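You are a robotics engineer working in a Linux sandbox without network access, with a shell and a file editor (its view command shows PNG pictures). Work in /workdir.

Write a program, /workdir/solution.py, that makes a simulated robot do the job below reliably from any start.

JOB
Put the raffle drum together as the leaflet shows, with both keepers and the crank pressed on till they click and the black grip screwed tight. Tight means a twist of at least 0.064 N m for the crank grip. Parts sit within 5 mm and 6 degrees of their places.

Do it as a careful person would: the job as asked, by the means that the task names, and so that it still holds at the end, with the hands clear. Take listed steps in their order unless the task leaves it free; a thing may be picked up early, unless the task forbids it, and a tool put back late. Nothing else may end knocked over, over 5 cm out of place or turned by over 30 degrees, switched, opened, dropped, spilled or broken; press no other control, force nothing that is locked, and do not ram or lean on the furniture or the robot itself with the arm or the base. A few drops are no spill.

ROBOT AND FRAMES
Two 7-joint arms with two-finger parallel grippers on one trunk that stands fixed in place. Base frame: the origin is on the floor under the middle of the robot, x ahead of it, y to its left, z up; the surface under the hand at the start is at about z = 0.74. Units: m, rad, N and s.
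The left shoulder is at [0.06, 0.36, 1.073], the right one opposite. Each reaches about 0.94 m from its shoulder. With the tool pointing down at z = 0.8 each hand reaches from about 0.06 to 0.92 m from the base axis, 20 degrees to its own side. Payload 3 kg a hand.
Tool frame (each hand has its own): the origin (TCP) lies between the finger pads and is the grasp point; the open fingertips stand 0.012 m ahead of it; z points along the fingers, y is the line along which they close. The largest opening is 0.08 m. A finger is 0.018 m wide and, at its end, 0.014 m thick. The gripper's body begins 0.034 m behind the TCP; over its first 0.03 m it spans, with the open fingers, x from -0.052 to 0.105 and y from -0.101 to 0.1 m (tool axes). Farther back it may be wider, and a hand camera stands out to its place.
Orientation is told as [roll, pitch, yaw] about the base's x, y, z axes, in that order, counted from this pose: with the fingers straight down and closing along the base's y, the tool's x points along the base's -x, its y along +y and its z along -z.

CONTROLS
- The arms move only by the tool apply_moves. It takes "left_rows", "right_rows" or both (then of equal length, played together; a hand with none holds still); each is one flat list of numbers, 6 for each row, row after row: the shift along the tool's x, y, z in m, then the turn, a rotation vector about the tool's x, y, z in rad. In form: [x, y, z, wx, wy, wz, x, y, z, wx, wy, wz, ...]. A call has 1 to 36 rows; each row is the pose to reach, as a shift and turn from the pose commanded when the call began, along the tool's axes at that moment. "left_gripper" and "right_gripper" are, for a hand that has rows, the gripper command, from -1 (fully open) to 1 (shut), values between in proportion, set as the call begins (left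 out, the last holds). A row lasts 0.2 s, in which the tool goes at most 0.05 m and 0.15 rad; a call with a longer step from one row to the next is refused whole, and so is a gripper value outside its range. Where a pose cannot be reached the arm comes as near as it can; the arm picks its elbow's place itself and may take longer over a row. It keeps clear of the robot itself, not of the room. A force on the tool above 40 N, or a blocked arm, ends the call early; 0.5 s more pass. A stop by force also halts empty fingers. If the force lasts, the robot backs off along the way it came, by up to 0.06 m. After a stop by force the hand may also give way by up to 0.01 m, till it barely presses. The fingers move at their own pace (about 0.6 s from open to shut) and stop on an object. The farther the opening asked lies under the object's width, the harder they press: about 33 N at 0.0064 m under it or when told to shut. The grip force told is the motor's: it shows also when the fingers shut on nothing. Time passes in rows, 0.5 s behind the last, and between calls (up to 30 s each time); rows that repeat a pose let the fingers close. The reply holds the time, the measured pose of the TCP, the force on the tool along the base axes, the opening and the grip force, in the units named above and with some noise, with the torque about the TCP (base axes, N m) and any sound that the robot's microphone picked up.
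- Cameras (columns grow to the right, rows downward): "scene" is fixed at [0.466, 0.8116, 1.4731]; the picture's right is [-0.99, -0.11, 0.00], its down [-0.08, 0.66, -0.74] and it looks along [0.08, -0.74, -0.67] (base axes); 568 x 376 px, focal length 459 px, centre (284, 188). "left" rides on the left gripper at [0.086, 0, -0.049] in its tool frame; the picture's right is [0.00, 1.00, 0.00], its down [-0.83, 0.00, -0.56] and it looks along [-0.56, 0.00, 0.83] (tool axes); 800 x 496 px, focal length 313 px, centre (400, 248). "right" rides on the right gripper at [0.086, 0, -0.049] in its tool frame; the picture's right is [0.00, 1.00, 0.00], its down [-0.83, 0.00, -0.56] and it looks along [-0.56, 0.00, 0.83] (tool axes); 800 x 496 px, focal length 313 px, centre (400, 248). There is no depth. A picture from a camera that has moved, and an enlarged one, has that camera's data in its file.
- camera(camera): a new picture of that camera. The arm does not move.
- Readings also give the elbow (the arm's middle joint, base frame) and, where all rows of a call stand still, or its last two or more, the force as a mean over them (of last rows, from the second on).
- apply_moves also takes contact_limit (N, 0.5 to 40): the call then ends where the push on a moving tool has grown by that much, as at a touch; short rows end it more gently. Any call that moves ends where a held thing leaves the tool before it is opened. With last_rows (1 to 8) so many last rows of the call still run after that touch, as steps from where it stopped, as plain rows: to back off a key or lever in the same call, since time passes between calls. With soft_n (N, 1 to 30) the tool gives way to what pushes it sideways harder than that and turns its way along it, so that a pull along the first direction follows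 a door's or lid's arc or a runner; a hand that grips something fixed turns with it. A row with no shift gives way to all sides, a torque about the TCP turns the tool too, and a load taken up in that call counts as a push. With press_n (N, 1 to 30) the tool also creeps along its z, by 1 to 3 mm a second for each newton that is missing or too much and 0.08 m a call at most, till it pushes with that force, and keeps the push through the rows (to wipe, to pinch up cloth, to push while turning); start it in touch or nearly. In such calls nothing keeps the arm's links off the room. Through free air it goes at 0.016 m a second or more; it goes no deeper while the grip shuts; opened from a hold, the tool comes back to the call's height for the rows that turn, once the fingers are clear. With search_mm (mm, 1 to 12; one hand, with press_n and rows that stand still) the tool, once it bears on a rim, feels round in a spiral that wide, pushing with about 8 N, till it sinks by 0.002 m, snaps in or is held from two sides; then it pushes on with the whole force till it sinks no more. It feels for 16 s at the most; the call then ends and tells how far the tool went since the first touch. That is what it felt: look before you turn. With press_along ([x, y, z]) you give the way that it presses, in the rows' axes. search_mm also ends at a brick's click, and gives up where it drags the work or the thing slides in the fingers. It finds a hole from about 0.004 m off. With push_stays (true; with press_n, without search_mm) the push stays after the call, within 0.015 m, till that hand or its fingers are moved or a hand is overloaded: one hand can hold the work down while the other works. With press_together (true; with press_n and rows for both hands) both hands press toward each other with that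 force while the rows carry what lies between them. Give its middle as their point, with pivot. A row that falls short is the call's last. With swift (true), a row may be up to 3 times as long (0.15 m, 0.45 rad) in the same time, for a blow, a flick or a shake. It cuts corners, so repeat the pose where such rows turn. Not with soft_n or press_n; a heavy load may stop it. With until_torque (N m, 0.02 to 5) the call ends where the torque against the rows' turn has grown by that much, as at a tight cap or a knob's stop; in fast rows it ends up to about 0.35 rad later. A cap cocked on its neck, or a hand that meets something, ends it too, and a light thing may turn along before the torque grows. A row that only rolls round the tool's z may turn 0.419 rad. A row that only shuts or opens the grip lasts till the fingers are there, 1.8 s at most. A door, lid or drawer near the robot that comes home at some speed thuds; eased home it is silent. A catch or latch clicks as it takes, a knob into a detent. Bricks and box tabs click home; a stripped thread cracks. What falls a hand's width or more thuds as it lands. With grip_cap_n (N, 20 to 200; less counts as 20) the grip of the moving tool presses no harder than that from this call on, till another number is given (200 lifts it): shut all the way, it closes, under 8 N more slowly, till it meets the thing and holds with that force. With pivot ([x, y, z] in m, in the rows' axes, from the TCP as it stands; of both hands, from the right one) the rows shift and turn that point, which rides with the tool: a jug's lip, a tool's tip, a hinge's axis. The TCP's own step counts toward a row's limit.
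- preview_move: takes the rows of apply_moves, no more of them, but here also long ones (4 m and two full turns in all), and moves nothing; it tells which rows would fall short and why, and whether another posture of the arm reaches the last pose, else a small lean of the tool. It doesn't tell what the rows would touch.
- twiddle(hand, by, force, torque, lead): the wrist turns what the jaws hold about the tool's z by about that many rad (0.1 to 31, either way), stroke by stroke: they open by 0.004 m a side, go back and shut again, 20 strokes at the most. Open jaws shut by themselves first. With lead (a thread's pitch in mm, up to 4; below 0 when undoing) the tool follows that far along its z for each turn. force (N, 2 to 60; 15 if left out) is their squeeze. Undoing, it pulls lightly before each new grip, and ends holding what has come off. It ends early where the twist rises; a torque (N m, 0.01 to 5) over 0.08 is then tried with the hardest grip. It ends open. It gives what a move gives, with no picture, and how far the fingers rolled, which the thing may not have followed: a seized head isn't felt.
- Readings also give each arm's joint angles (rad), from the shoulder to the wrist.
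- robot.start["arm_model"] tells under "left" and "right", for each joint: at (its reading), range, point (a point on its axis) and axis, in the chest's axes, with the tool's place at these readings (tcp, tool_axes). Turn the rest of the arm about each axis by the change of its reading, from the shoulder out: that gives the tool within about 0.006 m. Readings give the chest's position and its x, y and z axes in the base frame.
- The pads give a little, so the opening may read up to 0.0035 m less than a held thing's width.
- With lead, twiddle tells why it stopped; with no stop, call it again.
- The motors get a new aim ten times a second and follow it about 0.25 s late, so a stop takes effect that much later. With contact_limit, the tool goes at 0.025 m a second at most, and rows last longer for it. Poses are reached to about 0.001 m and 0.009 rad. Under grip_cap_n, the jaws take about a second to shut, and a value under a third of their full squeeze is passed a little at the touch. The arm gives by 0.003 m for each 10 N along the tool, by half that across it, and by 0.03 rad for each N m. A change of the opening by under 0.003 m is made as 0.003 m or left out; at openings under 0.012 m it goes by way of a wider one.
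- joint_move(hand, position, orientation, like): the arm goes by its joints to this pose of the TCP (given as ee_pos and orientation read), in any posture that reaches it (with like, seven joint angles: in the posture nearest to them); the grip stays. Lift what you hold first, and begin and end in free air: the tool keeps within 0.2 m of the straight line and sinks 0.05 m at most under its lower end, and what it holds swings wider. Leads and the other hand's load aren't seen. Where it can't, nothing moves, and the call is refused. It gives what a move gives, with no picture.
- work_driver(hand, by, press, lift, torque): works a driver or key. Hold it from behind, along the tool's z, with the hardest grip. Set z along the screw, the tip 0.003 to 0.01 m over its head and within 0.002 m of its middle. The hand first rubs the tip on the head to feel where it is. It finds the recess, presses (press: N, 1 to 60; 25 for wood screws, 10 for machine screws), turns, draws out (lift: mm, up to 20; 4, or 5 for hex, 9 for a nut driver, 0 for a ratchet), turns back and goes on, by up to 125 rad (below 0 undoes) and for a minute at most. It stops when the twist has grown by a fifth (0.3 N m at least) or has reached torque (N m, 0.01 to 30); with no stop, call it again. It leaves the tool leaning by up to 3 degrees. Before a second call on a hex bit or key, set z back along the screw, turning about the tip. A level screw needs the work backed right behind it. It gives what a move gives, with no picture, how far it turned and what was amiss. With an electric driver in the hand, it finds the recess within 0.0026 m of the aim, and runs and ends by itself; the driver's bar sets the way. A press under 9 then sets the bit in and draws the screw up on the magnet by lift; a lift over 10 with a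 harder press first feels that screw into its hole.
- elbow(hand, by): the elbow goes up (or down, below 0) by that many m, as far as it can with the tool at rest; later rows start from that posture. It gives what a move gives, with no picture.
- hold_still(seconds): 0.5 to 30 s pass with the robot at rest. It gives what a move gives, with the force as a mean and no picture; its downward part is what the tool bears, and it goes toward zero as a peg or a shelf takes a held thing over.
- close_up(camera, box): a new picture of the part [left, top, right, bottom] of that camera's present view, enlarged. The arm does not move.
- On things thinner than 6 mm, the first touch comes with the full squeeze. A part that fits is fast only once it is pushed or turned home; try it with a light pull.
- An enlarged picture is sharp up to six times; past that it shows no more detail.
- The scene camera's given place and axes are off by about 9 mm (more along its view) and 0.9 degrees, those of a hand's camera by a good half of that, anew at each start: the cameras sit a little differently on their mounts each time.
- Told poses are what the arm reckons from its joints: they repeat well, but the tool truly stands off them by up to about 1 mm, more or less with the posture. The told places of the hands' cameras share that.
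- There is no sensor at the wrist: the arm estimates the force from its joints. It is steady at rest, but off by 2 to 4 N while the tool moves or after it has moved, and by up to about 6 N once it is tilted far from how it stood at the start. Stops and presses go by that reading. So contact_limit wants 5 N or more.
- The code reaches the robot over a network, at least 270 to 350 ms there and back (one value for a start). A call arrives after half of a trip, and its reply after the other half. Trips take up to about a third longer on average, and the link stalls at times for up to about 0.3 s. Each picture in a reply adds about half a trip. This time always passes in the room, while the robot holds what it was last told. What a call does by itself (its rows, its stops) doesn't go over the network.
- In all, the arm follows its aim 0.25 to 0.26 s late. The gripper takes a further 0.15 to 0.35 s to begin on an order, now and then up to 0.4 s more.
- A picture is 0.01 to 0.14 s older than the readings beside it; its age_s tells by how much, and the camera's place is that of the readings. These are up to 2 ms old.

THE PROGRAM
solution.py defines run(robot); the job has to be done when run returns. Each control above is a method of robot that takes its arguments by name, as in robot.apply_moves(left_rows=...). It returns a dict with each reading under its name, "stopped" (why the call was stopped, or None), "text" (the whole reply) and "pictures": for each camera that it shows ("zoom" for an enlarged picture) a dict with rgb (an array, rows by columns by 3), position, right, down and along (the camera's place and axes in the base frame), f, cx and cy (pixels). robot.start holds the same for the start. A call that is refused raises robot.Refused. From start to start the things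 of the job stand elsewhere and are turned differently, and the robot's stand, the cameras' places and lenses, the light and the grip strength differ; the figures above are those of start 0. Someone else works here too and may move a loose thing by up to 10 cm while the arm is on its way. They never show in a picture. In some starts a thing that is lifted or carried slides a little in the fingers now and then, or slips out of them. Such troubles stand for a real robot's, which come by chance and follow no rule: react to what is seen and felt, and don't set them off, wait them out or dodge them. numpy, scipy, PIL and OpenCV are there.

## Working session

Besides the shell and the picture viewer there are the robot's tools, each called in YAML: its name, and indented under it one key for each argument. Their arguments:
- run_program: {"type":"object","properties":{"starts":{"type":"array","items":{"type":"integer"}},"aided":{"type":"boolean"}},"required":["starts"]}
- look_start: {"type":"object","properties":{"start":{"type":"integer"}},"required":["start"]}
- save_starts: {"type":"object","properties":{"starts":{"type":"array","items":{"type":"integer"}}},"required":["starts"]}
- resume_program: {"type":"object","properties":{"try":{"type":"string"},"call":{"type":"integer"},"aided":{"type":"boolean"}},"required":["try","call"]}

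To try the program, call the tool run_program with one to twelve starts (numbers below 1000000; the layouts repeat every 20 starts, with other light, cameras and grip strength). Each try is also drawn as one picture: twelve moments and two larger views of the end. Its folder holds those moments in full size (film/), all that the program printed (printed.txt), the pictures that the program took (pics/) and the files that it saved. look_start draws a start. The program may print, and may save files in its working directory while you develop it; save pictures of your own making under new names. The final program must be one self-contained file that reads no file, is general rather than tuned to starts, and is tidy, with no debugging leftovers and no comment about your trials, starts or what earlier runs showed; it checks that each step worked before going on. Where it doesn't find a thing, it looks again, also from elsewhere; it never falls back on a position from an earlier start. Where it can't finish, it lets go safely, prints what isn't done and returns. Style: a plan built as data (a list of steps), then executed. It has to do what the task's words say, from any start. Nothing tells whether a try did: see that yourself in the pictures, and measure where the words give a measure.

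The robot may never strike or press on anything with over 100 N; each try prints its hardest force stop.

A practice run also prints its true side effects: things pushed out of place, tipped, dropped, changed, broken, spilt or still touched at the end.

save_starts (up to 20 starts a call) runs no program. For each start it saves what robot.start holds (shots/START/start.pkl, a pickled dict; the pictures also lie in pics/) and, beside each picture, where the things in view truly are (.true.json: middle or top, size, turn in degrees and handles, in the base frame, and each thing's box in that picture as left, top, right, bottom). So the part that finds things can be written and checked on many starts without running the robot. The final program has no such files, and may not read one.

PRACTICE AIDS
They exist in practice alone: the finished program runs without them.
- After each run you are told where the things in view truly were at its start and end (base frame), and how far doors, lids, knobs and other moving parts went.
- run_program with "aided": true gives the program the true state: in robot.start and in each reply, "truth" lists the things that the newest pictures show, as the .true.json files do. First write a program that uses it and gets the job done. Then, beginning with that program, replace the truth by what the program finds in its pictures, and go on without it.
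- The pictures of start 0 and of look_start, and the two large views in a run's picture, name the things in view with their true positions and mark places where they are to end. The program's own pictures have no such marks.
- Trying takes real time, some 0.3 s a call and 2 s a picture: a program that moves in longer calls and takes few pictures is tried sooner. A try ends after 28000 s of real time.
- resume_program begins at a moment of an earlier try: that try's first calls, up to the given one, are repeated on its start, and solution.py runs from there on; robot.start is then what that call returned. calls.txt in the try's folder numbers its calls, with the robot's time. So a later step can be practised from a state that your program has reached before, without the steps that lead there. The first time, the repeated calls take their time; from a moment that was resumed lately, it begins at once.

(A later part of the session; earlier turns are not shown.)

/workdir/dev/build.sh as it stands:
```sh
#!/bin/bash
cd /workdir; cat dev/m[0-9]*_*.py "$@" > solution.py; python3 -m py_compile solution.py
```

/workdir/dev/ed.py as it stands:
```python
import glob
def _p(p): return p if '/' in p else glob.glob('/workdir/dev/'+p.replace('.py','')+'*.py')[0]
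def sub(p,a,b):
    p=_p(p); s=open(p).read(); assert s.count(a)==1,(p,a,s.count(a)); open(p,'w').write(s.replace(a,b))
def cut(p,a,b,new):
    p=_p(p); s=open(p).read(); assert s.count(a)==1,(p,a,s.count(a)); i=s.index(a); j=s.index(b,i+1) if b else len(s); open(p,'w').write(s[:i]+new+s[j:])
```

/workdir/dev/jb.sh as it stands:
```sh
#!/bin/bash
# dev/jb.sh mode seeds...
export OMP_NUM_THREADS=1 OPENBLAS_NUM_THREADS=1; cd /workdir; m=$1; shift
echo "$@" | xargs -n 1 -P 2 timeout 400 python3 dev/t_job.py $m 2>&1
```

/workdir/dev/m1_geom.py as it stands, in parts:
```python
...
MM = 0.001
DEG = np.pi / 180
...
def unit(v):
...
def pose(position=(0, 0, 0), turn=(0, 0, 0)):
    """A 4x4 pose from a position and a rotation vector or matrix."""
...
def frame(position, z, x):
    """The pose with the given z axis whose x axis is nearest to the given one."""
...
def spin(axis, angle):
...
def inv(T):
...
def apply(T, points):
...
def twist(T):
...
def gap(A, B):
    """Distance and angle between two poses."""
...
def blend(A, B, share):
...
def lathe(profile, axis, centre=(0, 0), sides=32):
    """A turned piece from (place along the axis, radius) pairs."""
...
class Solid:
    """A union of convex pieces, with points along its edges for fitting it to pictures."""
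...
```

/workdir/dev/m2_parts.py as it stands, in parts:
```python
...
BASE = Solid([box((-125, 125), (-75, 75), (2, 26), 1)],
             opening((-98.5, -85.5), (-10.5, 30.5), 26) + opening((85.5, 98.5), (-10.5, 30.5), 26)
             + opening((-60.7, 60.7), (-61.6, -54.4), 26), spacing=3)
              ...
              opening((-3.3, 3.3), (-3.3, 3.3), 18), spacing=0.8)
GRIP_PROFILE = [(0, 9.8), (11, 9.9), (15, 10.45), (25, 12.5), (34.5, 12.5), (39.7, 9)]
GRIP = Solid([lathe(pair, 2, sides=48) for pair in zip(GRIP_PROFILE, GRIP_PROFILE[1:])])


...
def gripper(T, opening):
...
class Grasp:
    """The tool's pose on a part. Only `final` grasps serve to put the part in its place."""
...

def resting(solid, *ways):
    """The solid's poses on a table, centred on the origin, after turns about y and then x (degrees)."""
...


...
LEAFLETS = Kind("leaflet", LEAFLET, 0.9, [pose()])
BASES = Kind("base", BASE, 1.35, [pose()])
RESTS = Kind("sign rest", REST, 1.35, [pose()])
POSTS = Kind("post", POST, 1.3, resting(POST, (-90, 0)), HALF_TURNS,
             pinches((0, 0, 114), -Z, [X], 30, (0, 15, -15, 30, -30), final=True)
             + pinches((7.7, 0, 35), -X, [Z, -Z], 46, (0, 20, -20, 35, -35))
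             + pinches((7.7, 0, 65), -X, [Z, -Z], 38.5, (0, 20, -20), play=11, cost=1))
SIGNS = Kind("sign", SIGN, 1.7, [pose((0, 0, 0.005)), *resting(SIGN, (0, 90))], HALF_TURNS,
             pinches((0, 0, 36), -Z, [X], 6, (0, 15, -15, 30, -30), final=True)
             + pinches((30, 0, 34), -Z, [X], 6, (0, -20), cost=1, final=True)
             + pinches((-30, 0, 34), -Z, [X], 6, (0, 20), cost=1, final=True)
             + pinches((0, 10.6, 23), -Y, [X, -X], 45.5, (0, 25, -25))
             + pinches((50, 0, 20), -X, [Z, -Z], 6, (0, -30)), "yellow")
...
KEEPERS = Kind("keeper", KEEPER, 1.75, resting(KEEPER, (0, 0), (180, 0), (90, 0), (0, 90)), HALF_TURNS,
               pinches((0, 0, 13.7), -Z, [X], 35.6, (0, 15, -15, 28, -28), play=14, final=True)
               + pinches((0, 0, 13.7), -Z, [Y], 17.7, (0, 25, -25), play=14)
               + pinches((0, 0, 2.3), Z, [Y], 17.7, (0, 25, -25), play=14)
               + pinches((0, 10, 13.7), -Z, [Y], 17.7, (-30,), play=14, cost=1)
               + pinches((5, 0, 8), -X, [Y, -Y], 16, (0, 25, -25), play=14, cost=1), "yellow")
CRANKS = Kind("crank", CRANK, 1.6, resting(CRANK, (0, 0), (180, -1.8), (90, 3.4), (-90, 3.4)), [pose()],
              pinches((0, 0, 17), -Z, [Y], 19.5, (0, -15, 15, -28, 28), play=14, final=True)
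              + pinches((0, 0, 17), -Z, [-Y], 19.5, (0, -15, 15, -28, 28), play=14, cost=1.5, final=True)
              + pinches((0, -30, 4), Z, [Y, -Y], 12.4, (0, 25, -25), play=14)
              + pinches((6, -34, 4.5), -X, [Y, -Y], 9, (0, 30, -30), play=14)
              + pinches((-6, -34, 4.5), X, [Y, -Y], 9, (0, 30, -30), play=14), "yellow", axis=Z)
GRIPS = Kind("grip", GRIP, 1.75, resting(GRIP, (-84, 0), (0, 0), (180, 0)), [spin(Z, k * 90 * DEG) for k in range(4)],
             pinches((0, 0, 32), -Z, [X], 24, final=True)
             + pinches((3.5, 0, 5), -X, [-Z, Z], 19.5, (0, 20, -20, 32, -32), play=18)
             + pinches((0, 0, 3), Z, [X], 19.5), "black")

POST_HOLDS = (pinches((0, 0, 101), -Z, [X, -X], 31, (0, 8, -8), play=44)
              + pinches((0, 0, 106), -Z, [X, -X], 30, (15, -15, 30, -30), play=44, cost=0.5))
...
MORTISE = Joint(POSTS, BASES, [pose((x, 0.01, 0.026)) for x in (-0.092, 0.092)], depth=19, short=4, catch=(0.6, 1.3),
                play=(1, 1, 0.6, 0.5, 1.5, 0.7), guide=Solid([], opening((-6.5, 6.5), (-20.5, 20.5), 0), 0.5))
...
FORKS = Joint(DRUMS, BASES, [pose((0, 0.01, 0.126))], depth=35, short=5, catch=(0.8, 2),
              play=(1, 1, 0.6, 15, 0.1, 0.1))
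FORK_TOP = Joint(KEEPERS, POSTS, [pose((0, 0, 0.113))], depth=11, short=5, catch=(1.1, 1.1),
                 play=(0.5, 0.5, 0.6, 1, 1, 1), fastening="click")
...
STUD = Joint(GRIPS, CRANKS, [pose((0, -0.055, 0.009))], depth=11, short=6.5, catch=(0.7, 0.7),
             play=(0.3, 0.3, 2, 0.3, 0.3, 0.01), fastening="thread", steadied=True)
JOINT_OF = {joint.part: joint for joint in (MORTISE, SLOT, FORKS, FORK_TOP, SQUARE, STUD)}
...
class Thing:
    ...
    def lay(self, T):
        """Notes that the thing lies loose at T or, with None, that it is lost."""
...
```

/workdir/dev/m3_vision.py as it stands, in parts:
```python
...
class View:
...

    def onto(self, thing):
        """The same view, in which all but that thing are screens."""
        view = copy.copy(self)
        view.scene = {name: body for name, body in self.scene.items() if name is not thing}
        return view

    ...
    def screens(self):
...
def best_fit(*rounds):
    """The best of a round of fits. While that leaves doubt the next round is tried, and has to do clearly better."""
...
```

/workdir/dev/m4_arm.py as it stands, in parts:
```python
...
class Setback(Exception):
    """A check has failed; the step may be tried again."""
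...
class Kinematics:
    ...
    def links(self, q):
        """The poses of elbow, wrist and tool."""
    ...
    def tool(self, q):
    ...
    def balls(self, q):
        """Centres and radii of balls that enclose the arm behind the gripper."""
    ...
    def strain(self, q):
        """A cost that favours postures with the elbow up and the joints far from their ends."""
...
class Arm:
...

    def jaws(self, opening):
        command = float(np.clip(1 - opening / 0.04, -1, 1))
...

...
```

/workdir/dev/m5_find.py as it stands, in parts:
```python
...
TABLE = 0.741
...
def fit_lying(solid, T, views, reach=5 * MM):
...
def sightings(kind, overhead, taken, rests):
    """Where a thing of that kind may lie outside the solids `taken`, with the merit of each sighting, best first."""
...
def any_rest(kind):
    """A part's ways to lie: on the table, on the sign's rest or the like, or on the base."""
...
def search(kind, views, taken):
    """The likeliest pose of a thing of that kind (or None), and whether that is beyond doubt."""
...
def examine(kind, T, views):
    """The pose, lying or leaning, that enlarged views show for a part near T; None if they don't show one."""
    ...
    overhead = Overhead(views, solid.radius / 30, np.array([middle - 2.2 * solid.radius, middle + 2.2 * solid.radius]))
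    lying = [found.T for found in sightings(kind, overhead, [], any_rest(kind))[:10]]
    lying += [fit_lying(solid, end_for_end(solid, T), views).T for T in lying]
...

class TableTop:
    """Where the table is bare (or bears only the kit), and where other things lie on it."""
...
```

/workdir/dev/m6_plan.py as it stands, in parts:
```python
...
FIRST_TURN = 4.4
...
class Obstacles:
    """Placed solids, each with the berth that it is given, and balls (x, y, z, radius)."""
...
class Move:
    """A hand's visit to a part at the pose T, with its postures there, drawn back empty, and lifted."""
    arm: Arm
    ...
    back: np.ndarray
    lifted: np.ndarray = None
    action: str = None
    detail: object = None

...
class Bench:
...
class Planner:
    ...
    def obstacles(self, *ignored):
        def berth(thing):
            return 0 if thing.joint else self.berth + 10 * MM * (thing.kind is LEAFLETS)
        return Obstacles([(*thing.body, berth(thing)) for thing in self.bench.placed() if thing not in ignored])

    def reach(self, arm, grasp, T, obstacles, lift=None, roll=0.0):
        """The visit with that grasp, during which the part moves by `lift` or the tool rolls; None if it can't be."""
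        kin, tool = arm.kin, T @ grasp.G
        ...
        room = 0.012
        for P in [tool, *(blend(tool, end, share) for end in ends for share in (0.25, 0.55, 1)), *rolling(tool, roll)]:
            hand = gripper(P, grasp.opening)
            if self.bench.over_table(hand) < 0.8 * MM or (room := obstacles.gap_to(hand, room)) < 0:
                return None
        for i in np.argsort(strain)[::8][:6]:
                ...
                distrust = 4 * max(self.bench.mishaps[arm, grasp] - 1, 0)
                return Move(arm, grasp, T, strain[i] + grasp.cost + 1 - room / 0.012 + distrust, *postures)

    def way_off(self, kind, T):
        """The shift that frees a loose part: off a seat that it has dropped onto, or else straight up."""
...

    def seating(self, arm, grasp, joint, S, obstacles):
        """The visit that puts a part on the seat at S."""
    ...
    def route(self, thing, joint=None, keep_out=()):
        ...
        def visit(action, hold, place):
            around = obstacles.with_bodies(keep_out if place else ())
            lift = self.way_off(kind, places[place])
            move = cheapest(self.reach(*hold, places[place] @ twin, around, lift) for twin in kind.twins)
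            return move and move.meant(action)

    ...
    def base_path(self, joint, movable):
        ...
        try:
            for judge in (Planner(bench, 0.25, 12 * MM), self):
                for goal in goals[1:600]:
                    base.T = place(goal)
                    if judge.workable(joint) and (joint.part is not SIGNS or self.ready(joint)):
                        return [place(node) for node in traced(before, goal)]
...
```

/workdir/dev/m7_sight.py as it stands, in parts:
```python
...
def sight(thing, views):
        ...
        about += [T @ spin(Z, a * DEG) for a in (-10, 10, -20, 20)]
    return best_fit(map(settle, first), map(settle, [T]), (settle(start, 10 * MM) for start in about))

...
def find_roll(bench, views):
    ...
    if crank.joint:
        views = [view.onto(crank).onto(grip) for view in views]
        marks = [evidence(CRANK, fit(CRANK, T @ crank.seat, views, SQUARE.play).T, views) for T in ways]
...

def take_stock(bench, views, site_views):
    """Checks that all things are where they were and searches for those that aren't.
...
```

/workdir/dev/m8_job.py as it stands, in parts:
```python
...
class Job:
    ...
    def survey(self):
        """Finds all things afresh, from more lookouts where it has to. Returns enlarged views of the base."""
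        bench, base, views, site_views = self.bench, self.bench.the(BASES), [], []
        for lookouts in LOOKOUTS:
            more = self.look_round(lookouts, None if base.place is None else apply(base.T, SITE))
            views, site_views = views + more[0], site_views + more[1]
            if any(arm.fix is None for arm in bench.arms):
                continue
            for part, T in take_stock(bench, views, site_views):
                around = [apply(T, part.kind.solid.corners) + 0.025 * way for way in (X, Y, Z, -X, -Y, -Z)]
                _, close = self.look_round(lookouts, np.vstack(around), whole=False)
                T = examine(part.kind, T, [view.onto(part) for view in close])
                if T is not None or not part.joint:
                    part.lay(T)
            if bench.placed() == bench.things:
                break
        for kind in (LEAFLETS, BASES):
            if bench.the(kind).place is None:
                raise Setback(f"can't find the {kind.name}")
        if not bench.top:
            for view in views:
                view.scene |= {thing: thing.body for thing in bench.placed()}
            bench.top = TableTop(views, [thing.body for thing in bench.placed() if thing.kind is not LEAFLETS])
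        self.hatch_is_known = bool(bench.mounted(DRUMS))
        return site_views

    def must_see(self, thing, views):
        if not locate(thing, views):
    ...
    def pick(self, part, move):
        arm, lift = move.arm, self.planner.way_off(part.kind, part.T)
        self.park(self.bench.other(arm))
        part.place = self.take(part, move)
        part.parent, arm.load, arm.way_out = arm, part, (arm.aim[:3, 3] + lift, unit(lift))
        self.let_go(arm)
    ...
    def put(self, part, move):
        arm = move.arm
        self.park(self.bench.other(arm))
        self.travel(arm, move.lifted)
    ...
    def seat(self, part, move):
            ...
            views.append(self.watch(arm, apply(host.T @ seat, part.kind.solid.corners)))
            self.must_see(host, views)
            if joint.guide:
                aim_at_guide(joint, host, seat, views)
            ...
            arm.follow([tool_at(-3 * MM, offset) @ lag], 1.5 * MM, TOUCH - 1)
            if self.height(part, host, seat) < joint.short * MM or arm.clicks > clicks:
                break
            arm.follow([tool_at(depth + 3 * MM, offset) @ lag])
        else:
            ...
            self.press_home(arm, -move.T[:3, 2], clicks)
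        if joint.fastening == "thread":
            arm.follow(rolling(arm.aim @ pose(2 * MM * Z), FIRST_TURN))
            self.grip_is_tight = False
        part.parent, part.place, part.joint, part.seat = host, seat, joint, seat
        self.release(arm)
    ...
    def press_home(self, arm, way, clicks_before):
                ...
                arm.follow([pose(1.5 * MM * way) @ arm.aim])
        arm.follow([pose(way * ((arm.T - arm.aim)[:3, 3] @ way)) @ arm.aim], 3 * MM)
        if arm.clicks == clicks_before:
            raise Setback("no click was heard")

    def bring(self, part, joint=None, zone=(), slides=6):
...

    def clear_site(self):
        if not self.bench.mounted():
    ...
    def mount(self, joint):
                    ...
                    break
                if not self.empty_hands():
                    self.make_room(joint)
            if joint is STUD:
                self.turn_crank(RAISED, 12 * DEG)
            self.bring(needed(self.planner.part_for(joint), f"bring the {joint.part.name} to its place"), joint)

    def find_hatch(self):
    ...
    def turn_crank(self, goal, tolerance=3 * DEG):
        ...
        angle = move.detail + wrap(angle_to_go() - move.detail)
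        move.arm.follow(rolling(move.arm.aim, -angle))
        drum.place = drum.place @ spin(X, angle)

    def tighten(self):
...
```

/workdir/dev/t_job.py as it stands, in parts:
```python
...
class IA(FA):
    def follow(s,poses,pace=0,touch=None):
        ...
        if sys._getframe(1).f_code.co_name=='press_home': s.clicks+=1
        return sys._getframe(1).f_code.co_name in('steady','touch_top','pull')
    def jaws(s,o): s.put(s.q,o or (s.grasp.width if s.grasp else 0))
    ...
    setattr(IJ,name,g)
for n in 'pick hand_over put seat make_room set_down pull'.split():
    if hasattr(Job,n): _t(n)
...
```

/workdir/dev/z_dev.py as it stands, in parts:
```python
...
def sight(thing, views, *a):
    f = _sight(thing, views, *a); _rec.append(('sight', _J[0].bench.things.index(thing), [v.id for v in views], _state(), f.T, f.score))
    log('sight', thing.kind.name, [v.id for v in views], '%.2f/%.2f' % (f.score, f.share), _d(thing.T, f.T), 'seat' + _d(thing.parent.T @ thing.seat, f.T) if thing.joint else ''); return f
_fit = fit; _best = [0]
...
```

View /workdir/pics/a.png

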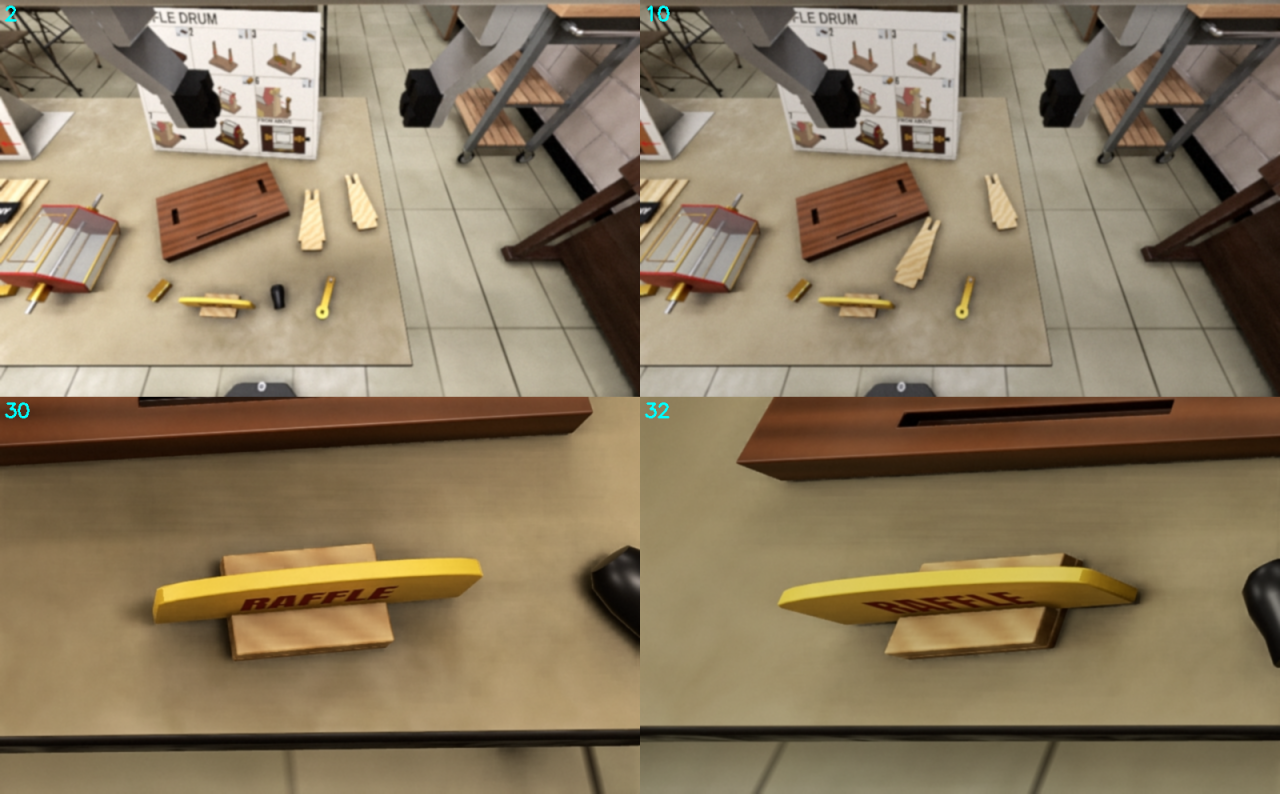

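```bash
cd /workdir; export OMP_NUM_THREADS=1 OPENBLAS_NUM_THREADS=1
cat > /tmp/e.py <<'E'
exec(open('dev/ed.py').read())
sub('m2','''GRIP_PROFILE = [(0, 9.8), (11, 9.9), (15, 10.45), (25, 12.5), (34.5, 12.5), (39.7, 9)]
GRIP = Solid([lathe(pair, 2, sides=48) for pair in zip(GRIP_PROFILE, GRIP_PROFILE[1:])])
''','''GRIP = Solid([lathe(profile, 2, sides=48) for profile in (
    [(0, 9.8), (11, 9.9)], [(11, 9.9), (15, 10.45)], [(15, 10.45), (25, 12.5), (34.5, 12.5), (39.7, 9)])])
''')
sub('m2','''def resting(solid''','''def all_round(points, closing, width):
    """Narrow grasps from all sides at the points (mm), with the pads closing along that axis."""
    sides = [frame(np.array(point) * MM, way, np.roll(closing, 1)) @ spin(X, 90 * DEG)
             for point in points for way in (closing, -closing)]
    return [Grasp(side @ spin(Y, angle * DEG) @ pose(-short * MM * Z), width * MM, (width + 9) * MM, short / 8, False)
            for side in sides for angle in range(0, 360, 18) for short in (3, 7.5, 10.5)]


def resting(solid''')
sub('m2','''POST_HOLDS = (''','''MAKESHIFT_GRASPS = {
    POSTS: [*all_round([(0, 0, -9), (0, 0, 60)], Y, 40), *all_round([(0, 0, 35)], Y, 46),
            *all_round([(0, 0, 98), (0, 0, 116)], Y, 31), *all_round([(0, 0, -8), (0, 0, 35), (0, 0, 100)], X, 12)],
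    SIGNS: [*all_round([(x, 0, 23) for x in (-25, 0, 25)], Z, 45),
            *all_round([(-50, 0, 20), (50, 0, 20), (0, 0, 10), (0, 0, 35)], Y, 6)],
    KEEPERS: [*all_round([(0, y, 8) for y in (-11, 0, 11)], X, 17.7), *all_round([(0, 0, 8)], Y, 35.6),
              *all_round([(0, y, 8) for y in (-11, 0, 11)], Z, 16)],
    CRANKS: [*all_round([(0, -30, 4.5), (0, -54, 4.5)], X, 12.4), *all_round([(0, -34, 4.5)], Z, 9),
             *all_round([(0, 0, 9)], X, 19.5), *all_round([(0, 0, 9)], Z, 18)],
    GRIPS: [*all_round([(0, 0, 6)], Y, 19.5), *all_round([(0, 0, 30)], Y, 24), *all_round([(0, 0, 20)], Z, 39.5)]}
POST_HOLDS = (''')
sub('m5','lying = [found.T for found in sightings(kind, overhead, [], any_rest(kind))[:10]]','''lying = [found.T for found in (fit_lying(solid, T, views), *sightings(kind, overhead, [], any_rest(kind))[:10])]''')
# planning
sub('m6','''    lifted: np.ndarray = None
    action''','''    lifted: np.ndarray = None
    lift: np.ndarray = None
    action''')
sub('m6','with its postures there, drawn back empty, and lifted.','with its postures there, drawn back empty, and shifted by `lift`.')
sub('m6','''lift=None, roll=0.0):
        """The visit with that grasp, during which the part moves by `lift` or the tool rolls; None if it can't be."""''','''lift=None, roll=0.0, floor=0.0):
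        """The visit with that grasp, during which the part moves by `lift` or the tool rolls; None if it can't be."""''')
sub('m6','''        for P in [tool, *(blend(tool, end, share) for end in ends for share in (0.25, 0.55, 1)), *rolling(tool, roll)]:
            hand = gripper(P, grasp.opening)
            if self.bench.over_table(hand) < 0.8 * MM or''','''        for P in [tool, *(blend(tool, end, share) for end in ends for share in (0.25, 0.55, 1)),
                  *rolling(tool, roll), *rolling(ends[-1], roll)]:
            hand = gripper(P, grasp.opening)
            if self.bench.over_table(hand) < floor + 0.8 * MM or''')
sub('m6','''                return Move(arm, grasp, T, strain[i] + grasp.cost + 1 - room / 0.012 + distrust, *postures)''','''                return Move(arm, grasp, T, strain[i] + grasp.cost + 1 - room / 0.012 + distrust, *postures, lift=lift)''')
cut('m6','    def way_off(','    def seating(','''    def lifting(self, kind, T, holds, obstacles):
        """The visits that lift a loose part from T, or lay it there: straight up, or off a seat it has dropped on."""
        seats = [host.T @ seat for host, seat in self.bench.free_seats(JOINT_OF[kind]) if host.joint]
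        lift = kind.lift * next((S[:3, 2] for S in seats if gap(S, T)[0] < 0.02), Z)
        floor = min(self.bench.over_table([(kind.solid, T)]), 0)
        return (self.reach(*hold, T @ twin, obstacles, lift, floor=floor) for hold in holds for twin in kind.twins)

    def picks(self, part, obstacles):
        return self.lifting(part.kind, part.T, itertools.product(self.bench.arms, part.kind.grasps), obstacles)

    def at_hand(self, kind):
        """Whether a part of that kind is held, or lies where one of its usual grasps gets at it."""
        return any(part.parent or any(self.picks(part, self.obstacles(part))) for part in self.bench.spare(kind))

    def fishing(self, part):
        """The visit that draws a part out of a tight spot, with any grasp that fits."""
        obstacles, floor = self.obstacles(part), min(self.bench.over_table([part.body]), 0)

        @cache
        def comes_free(lift):
            shifted = [(part.kind.solid, pose(np.multiply(lift, share)) @ part.T) for share in (0.2, 0.4, 0.7, 1)]
            return Obstacles([(solid, T, -2 * MM) for solid, T, _ in obstacles.bodies]).gap_to(shifted) > 0

        moves = []
        for grasp in MAKESHIFT_GRASPS.get(part.kind, []):
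            lifts = [part.kind.lift * Z, 0.01 * Z - 0.07 * (part.T @ grasp.G)[:3, 2]]
            lift = next((lift for lift in lifts if comes_free(tuple(lift.round(4)))), None)
            moves += [self.reach(arm, grasp, part.T, obstacles, lift, floor=floor)
                      for arm in self.bench.arms if lift is not None]
        return cheapest(moves)

''')
sub('m6','''        if joint is STUD:
            grip = self.bench.the(GRIPS)
            return self.workable(joint) and bool(grip.parent or any(self.picks(grip, self.obstacles(grip))))
        return self.workable(joint) and bool(self.part_for(joint))''','''        return self.at_hand(joint.part) and self.workable(joint) and (joint is STUD or bool(self.part_for(joint)))''')
sub('m6','''            around = obstacles.with_bodies(keep_out if place else ())
            lift = self.way_off(kind, places[place])
            move = cheapest(self.reach(*hold, places[place] @ twin, around, lift) for twin in kind.twins)
''','''            move = cheapest(self.lifting(kind, places[place], [hold], obstacles.with_bodies(keep_out if place else ())))
''')
sub('m6','''        try:
            for judge in''','''        shut_in = joint.part is SIGNS or not self.at_hand(joint.part)
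        try:
            for judge in''')
sub('m6','(joint.part is not SIGNS or self.ready(joint))','(not shut_in or self.ready(joint))')
sub('m8','''        arm, lift = move.arm, self.planner.way_off(part.kind, part.T)
''','''        arm = move.arm
''')
sub('m8','(arm.aim[:3, 3] + lift, unit(lift))','(arm.aim[:3, 3] + move.lift, unit(move.lift))')
sub('m8','''    def clear_site(self):''','''    def fish_out(self, kind):
        """Picks up a part that its usual grasps can't get at; tells whether there was one that could be had."""
        for part in [] if self.planner.at_hand(kind) else self.bench.spare(kind):
            if move := self.planner.fishing(part):
                self.pick(part, move)
                return True
        return False

    def clear_site(self):''')
sub('m8','if not self.empty_hands():','if not (self.empty_hands() or self.fish_out(joint.part)):')
E
python3 /tmp/e.py; sed -i "s/make_room set_down pull'/make_room set_down'/; s/'steady','touch_top','pull'/'steady','start_thread'/" dev/t_job.py; head -5 dev/tools.py; dev/build.sh dev/z_dev.py; (time dev/jb.sh drop 201 204 216 217 218 223 228 229 232; dev/jb.sh move 108) 2>&1 | cut -c1-200
```

```text
import pickle,glob,sys,os
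for _m in sorted(glob.glob('/workdir/dev/m[0-9]*_*.py')): exec(compile(open(_m).read(),_m,'exec'))
np.set_printoptions(precision=3,suppress=True,linewidth=170)
def load(f): return pickle.load(open(f,'rb'))
def draw(view,items,scale=1,rot=True):
201 ok P| P| *sign[-43, -58, 29]* S| D| K| K| put:c C| put:g G| 31s
216 FAIL P| P| S| D| K| K| make C| *grip[58, 29, 38]* make !no get at the place of the grip! make !no get at the place of the grip! make !no get at the place of the grip! 85s
217 ok P| P| S| D| K| *keeper[-166, -90, 18]* put:k put:k K| C| put:g G| 44s
204 FAIL P| P| S| D| K| *keeper[51, 94, 9]* make !no get at the place of the keeper! make !no get at the place of the keeper! make !no get at the place of the keeper! 199s
223 ok P| P| *sign[73, -68, 29]* S| D| K| K| C| G| 29s
228 ok P| P| S| D| K| *keeper[-144, 114, 9]* hand:k(3) hand:k(3) put:k K| make make C| put:g G| 45s
229 FAIL P| P| S| D| *keeper[-110, 9, 44]* K| make !no get at the place of the keeper! make !no get at the place of the keeper! make !no get at the place of the keeper! 29s
232 ok put:k P| P| S| D| *keeper[-116, -48, 35]* K| hand:k(4) K| C| put:g G| 45s
218 FAIL P| P| S| D| *keeper[-71, 98, 18]* K| make !no get at the place of the keeper! make !no get at the place of the keeper! make !no get at the place of the keeper! 228s

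real	6m30.333s
user	12m8.055s
sys	0m1.732s
108 ok *post[122, -205, 6]* put:p P| P| S| D| K| K| make make C| put:g G| 25s
```

```bash
cd /workdir; export OMP_NUM_THREADS=1 OPENBLAS_NUM_THREADS=1; cat > /tmp/a.py <<'E'
exec(open('/workdir/dev/t_job.py').read())
class Stop(BaseException): pass
ims=[]; KEEP=[]
def mr(s,joint):
    KEEP.append(s); raise Stop()
IJ.make_room=mr
for seed in (204,218):
    try: job('drop',seed)
    except Stop: pass
    j=KEEP[-1]; b=j.bench; P=j.planner; ims.append(plot(b))
    movable=[p for p in b.lying()]
    t0=time.time(); path=P.base_path(FORK_TOP,movable); print(path and [twist(T)[[0,1,5]].round(2).tolist() for T in path],time.time()-t0)
    if path:
        zone=[(BASE, T) for T in path[1:]] + assembly(path[-1]); print([p.kind.name for p in P.in_the_way(zone)])
cv2.imwrite('/workdir/pics/a.png',np.hstack(ims))
E
python3 /tmp/a.py
```

```text
None 63.24634838104248
None 72.0138053894043
```

View /workdir/pics/a.png

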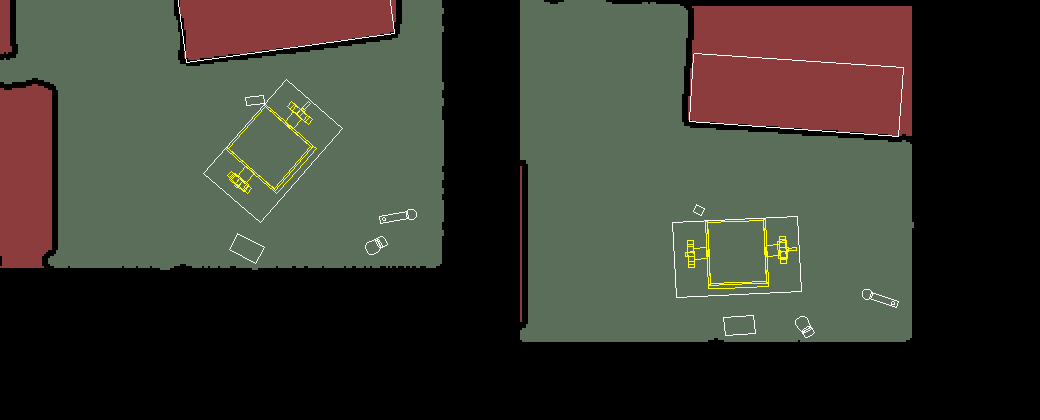

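```bash
cd /workdir; export OMP_NUM_THREADS=1 OPENBLAS_NUM_THREADS=1; cat > /tmp/a.py <<'E'
exec(open('/workdir/dev/t_job.py').read())
class Stop(BaseException): pass
KEEP=[]
def mr(s,joint):
    KEEP.append(s); raise Stop()
IJ.make_room=mr
for seed in (204,218):
    try: job('drop',seed)
    except Stop: pass
    j=KEEP[-1]; b=j.bench; P=j.planner; base=b.the(BASES); T0=base.T
    for d in [(0,-0.05),(0,-0.1),(0,-0.15),(0.05,0.2),(3,3)]:
        base.T=pose((*d,0))@T0; k=b.spare(KEEPERS)[0]; t0=time.time()
        print(d,P.at_hand(KEEPERS),P.workable(FORK_TOP),bool(P.fishing(k)),'%.1f'%(time.time()-t0))
E
python3 /tmp/a.py
```

```text
(0, -0.05) False True False 0.8
(0, -0.1) False True False 0.8
(0, -0.15) False True True 0.8
(0.05, 0.2) False True False 1.0
(3, 3) False False True 1.0
(0, -0.05) False True True 1.3
(0, -0.1) False True True 3.0
(0, -0.15) False True True 2.7
(0.05, 0.2) False True False 0.3
(3, 3) False False True 2.9
```

```bash
cd /workdir; export OMP_NUM_THREADS=1 OPENBLAS_NUM_THREADS=1; cat > /tmp/e.py <<'E'
exec(open('dev/ed.py').read())
sub('m6','''    def fishing(self, part):
        """The visit that draws a part out of a tight spot, with any grasp that fits."""
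        obstacles, floor = self.obstacles(part), min(self.bench.over_table([part.body]), 0)
''','''    def fishing(self, part, obstacles):
        """The visits that draw a part out of a tight spot, with any grasp that fits."""
        floor = min(self.bench.over_table([part.body]), 0)
''')
sub('m6','''        moves = []
        for grasp in MAKESHIFT''','''        for grasp in MAKESHIFT''')
sub('m6','''            moves += [self.reach(arm, grasp, part.T, obstacles, lift, floor=floor)
                      for arm in self.bench.arms if lift is not None]
        return cheapest(moves)
''','''            if lift is not None:
                yield from (self.reach(arm, grasp, part.T, obstacles, lift, floor=floor) for arm in self.bench.arms)
''')
sub('m6','''        shut_in = joint.part is SIGNS or not self.at_hand(joint.part)
''','''        shut_in = bench.spare(joint.part) if joint.part is SIGNS or not self.at_hand(joint.part) else []
        picks = []
        for part in shut_in:
            apart = self.obstacles(part, base, *bench.mounted())
            moves = list(filter(None, self.picks(part, apart))) or list(filter(None, self.fishing(part, apart)))
            picks += [(part, move) for move in moves[::len(moves) // 30 + 1]]

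        def frees_part(judge):
            return any(judge.reach(move.arm, move.grasp, move.T, judge.obstacles(part), move.lift, floor=-np.inf)
                       for part, move in picks)

''')
sub('m6','if judge.workable(joint) and (not shut_in or self.ready(joint)):','if (not shut_in or frees_part(judge)) and judge.workable(joint):')
sub('m6','''            return 0 if thing.joint else self.berth + 10 * MM * (thing.kind is LEAFLETS)''','''            return self.berth - 2 * MM * bool(thing.joint) + 10 * MM * (thing.kind is LEAFLETS)''') if 0 else None
sub('m8','if move := self.planner.fishing(part):','if move := cheapest(self.planner.fishing(part, self.planner.obstacles(part))):')
E
python3 /tmp/e.py; (time dev/jb.sh drop 204 218 215 235) 2>&1 | cut -c1-200
```

```text
204 ok P| P| S| D| K| *keeper[51, 94, 9]* make put:k K| make put:g C| G| 33s
218 ok P| P| S| D| *keeper[-71, 98, 18]* K| make put:k K| C| G| 35s
235 rough P| P| S| D| K| *keeper[226, -172, 8]* K| make put:c C| G| !the left arm has no clear way! 37s
215 rough P| P| S| D| K| K| make *crank[-86, 279, 9]* put:c C| G| !the left arm has no clear way! 48s

real	1m22.601s
user	2m22.914s
sys	0m0.626s
```

```bash
cd /workdir; export OMP_NUM_THREADS=1 OPENBLAS_NUM_THREADS=1; cat > /tmp/a.py <<'E'
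exec(open('/workdir/dev/t_job.py').read())
class Stop(BaseException): pass
_w=Planner.way
def way(s,arm,goal):
    try: return _w(s,arm,goal)
    except Setback:
        b=s.bench; o=b.other(arm); print([f.name for f in traceback.extract_stack()][-5:], 'base',twist(b.the(BASES).T).round(2))
        for a in (arm,o): print(a.name,a.q.round(2),[L[:3,3].round(2).tolist() for L in a.kin.links(a.q)])
        ob=Obstacles().with_arm(o,o.q,o.width); th=s.obstacles()
        for q in np.linspace(arm.q,goal,9): print('%.3f %.3f | %.3f %.3f'%(ob.gap_to(gripper(arm.kin.tool(q),arm.width)),ob.gap_to_balls(arm.kin.balls(q)),th.gap_to(gripper(arm.kin.tool(q),arm.width)),th.gap_to_balls(arm.kin.balls(q))),end=';  ')
        raise Stop()
Planner.way=way
for seed in (235,):
    try: job('drop',seed)
    except Stop: pass
E
python3 /tmp/a.py
```

```text
['turn_crank', 'take', 'close_in', 'travel', 'way'] base [0.65 0.02 0.74 0.   0.   2.71]
left [ 0.43  0.45  0.14  1.59 -0.07  1.11  0.15] [[0.25, 0.26, 1.32], [0.57, 0.06, 1.22], [0.64, 0.01, 1.02]]
right [ 0.75  0.69  0.39  1.93 -1.77  1.73 -2.94] [[0.23, -0.16, 1.27], [0.3, 0.11, 1.0], [0.51, 0.07, 0.92]]
0.030 0.086 | 0.030 0.164;  0.009 0.015 | -0.007 0.026;  -0.019 -0.020 | -0.039 -0.022;  -0.024 -0.022 | -0.017 0.000;  -0.010 -0.038 | -0.004 -0.038;  -0.022 -0.073 | 0.011 -0.073;  -0.026 -0.068 | 0.030 -0.068;  -0.029 -0.067 | 0.030 -0.037;  -0.029 -0.064 | 0.030 0.008;  
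```

```bash
cd /workdir; export OMP_NUM_THREADS=1 OPENBLAS_NUM_THREADS=1; cat > /tmp/e.py <<'E'
exec(open('dev/ed.py').read())
sub('m3','''    def onto(self, thing):
        """The same view, in which all but that thing are screens."""''','''    def onto(self, *things):
        """The same view, in which all but these things are screens."""''')
sub('m3','if name is not thing}','if name not in things}')
sub('m7','views = [view.onto(crank).onto(grip) for view in views]','views = [view.onto(crank, grip) for view in views]')
sub('m7','''    return best_fit(map(settle, first)''','''    if thing.kind is BASES:
        about += [T @ seat @ spin(Z, way * a * DEG) @ inv(seat)
                  for seat in MORTISE.seats for way in (-1, 1) for a in range(4, 33, 4)]
    return best_fit(map(settle, first)''')
cut('m7','def take_stock(',None,'''def stage(bench, views):
    """Brings the views' scenes up to date."""
    for view in views:
        view.scene |= {thing: thing.body for thing in bench.placed() if thing.parent not in bench.arms}


def find_fixtures(bench, views):
    """Finds the leaflet and the base, where they were or else anywhere on the table; tells whether it did."""
    leaflet, base, found = bench.the(LEAFLETS), bench.the(BASES), False
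    for thing in (leaflet, base):
        found = thing.place is not None and locate(thing, views)
        if not found:
            taken = [leaflet.body] if thing is base and leaflet.place is not None else []
            T, found = search(thing.kind, [view.onto(thing, *bench.mounted()) for view in views], taken)
            thing.place = T if found else thing.place
        stage(bench, views)
    return found and leaflet.place is not None


def take_stock(bench, views, site_views):
    """Checks that the parts are where they were and searches for those that aren't.

    Returns the parts that need a closer look, each with its likeliest pose."""
    sign, rest = bench.the(SIGNS), bench.the(RESTS)
    missing, doubtful = [], []
    stage(bench, site_views)
    for thing in bench.things:
        if thing.parent not in bench.arms and (thing.kind.grasps or thing is rest and sign.joint):
            found = thing.place is not None and sight(thing, site_views if thing.joint else views)
            if found and seen(found):
                thing.T = found.T
            elif not found or found.share > 0.3:
                missing.append(thing)
            if thing.joint is FORKS:
                find_roll(bench, site_views)
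    views, site_views = ([view.onto(*missing) for view in some] for some in (views, site_views))
    for thing in missing:
        if thing is not rest and not thing.joint:
            thing.lay(None)
    for thing in missing:
        taken = [other.body for other in bench.placed() if other not in (thing, rest)]
        T, sure = on_a_seat(bench, thing.kind, site_views) if site_views else None, True
        if T is None:
            T, sure = search(thing.kind, views, taken)
            sure = thing is rest or sure and not bench.top
        if T is not None and not sure:
            doubtful.append((thing, T))
        if T is not None and not thing.joint:
            thing.place = T
            if thing is sign and rest.place is None:
                rest.place = T @ inv(SIGNS.rests[0])
            stage(bench, views)
    return doubtful
''')
cut('m8','        bench, base, views, site_views = self.bench','        self.hatch_is_known = bool','''        bench, base, views, site_views = self.bench, self.bench.the(BASES), [], []
        found = False
        for lookouts in LOOKOUTS:
            more = self.look_round(lookouts, None if base.place is None else apply(base.T, SITE))
            views, site_views = views + more[0], site_views + more[1]
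            found = all(arm.fix is not None for arm in bench.arms) and find_fixtures(bench, views)
            for part, T in take_stock(bench, views, site_views) if found else []:
                around = [apply(T, part.kind.solid.corners) + 0.025 * way for way in (X, Y, Z, -X, -Y, -Z)]
                _, close = self.look_round(lookouts, np.vstack(around), whole=False)
                T = examine(part.kind, T, [view.onto(part) for view in close])
                if T is not None or not part.joint:
                    part.lay(T)
            if found and bench.placed() == bench.things:
                break
        if not found:
            raise Setback("can't find the base and the leaflet")
        if not bench.top:
            stage(bench, views)
            bench.top = TableTop(views, [thing.body for thing in bench.placed() if thing.kind is not LEAFLETS])
''')
sub('m8','''            self.must_see(host, views)
            if joint.guide:''','''            if joint.fastening == "thread" and len(views) == 1:
                views += self.look_rolling(arm, host)
            self.must_see(host, views)
            if joint.guide:''')
sub('m8','''    def must_see(self''','''    def look_rolling(self, arm, thing):
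        """Views of a thing from two more sides, got by rolling the hand."""
        views = []
        for _ in range(2):
            arm.follow(rolling(arm.aim, 2))
            views.append(look(self.bench, arm, outline(thing)))
        arm.follow(rolling(arm.aim, -4))
        return views

    def must_see(self''')
sub('m8','''            if self.height(part, host, seat) < joint.short * MM or arm.clicks > clicks:
                break
''','''            entered = self.height(part, host, seat) < joint.short * MM or arm.clicks > clicks
            if entered and (joint.fastening != "thread" or self.start_thread(arm)):
                break
''')
sub('m8','''        if joint.fastening == "thread":
            arm.follow(rolling(arm.aim @ pose(2 * MM * Z), FIRST_TURN))
            self.grip_is_tight = False
''','')
sub('m8','''        arm.follow([pose(way * ((arm.T - arm.aim)[:3, 3] @ way)) @ arm.aim], 3 * MM)
        if arm.clicks == clicks_before:
            raise Setback("no click was heard")
''','''        arm.ease(way)
        if arm.clicks == clicks_before:
            raise Setback("no click was heard")

    def start_thread(self, arm):
        """Gives the held part its first turn; tells whether it then withstands a light pull."""
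        self.grip_is_tight = False
        arm.follow(rolling(arm.aim @ pose(2 * MM * Z), FIRST_TURN))
        arm.ease(arm.aim[:3, 2])
        holds = arm.follow([arm.aim @ pose(-10 * MM * Z)], 1 * MM, TOUCH - 1)
        if not holds:
            arm.follow(rolling(arm.aim, -FIRST_TURN))
        return holds
''')
sub('m4','''    def jaws(self''','''    def ease(self, way):
        """Stops pushing that way."""
        self.follow([pose(way * ((self.T - self.aim)[:3, 3] @ way)) @ self.aim], 3 * MM)

    def jaws(self''')
sub('m8','''        move.arm.follow(rolling(move.arm.aim, -angle))
        drum.place = drum.place @ spin(X, angle)
''','''        centring = pose(-drum.place[0, 3] * drum.T[:3, 0])
        move.arm.follow(rolling(centring @ move.arm.aim, -angle))
        drum.T = centring @ drum.T @ spin(X, angle)
''')
E
python3 /tmp/e.py; grep -n "stage" dev/m7_sight.py | wc -l; cat > /tmp/a.py <<'E'
exec(open('/workdir/dev/t_off.py').read())
b,P,R=bench_at('028_start85',72)
views=[R.view(i,b.things) for i in (72,74,76,78)]; site=[R.view(i,b.things) for i in (73,75,77,79)]
_s=sight
def sight(t,v):
    t0=time.time(); f=_s(t,v); print(t.kind.name,'%.2f/%.2f'%(f.score,f.share),(twist(inv(t.T)@f.T)/np.repeat([MM,DEG],3)).round(1),'%.1fs'%(time.time()-t0)); return f
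print(find_fixtures(b,views), take_stock(b,views,site))
b,P,R=bench_at('027_start78',30); s=b.the(SIGNS)
print(examine(SIGNS,s.T,[R.view(i,b.things).onto(s) for i in (30,31,32,33)]))
b,P,R=bench_at('028_start96',6)
views=[R.view(i,b.things) for i in (6,8,10,12)]; site=[R.view(i,b.things) for i in (7,9,11,13)]
sight=_s; print(find_fixtures(b,views), [(t.kind.name,T[:3,3]) for t,T in take_stock(b,views,site)])
E
python3 /tmp/a.py
```

```text
4
leaflet 0.79/0.61 [-0.   0.1  0.1 -0.  -0.   0. ] 0.2s
base 0.84/0.64 [ -4.9 -17.2  -0.2  -0.   -0.  -11.4] 9.9s
drum 0.82/0.92 [ 0.4  0.7 -0.   0.6 -0.   0. ] 1.3s
post 0.98/0.45 [ 0.  -0.2  0.   0.1  0.7  0.6] 0.1s
post 0.95/0.42 [-0.4 -0.7 -0.   0.4 -0.1  0.5] 0.1s
sign 0.94/0.55 [ 0.2 -0.2 -0.1 -0.2 -0.2  0.2] 0.1s
sign rest 0.96/1.00 [ 0.   0.1 -0.3 -0.  -0.  -0.1] 0.1s
crank 0.80/1.00 [ 0.5 -0.8 -1.7 -0.   0.  -0.5] 0.1s
grip 0.84/1.00 [-0.3  0.3  0.3  0.6 -0.   0.1] 0.1s
keeper 0.90/1.00 [-0.4 -0.2 -0.   0.4  0.6  0.2] 0.1s
keeper 0.82/1.00 [ 0.1  0.9 -0.2 -1.1  1.5 -0.3] 0.1s
True []
[[ 0.074  0.997 -0.     0.37 ]
 [-0.997  0.074  0.     0.139]
 [ 0.     0.     1.     0.745]
 [ 0.     0.     0.     1.   ]]
True [('post', array([ 0.411, -0.129,  0.749])), ('grip', array([0.743, 0.589, 0.777]))]
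```

```bash
cd /workdir; export OMP_NUM_THREADS=1 OPENBLAS_NUM_THREADS=1; dev/build.sh dev/z_dev.py; dev/jb.sh plain 0 5 7 14 2>&1 | cut -c1-200
```

```text
0 ok P| P| S| D| K| K| C| G| 18s
5 ok P| P| S| D| K| K| make put:c C| G| 33s
14 ok P| P| S| D| K| K| make C| G| 21s
7 ok P| P| make S| D| K| K| make C| put:g G| 40s
```

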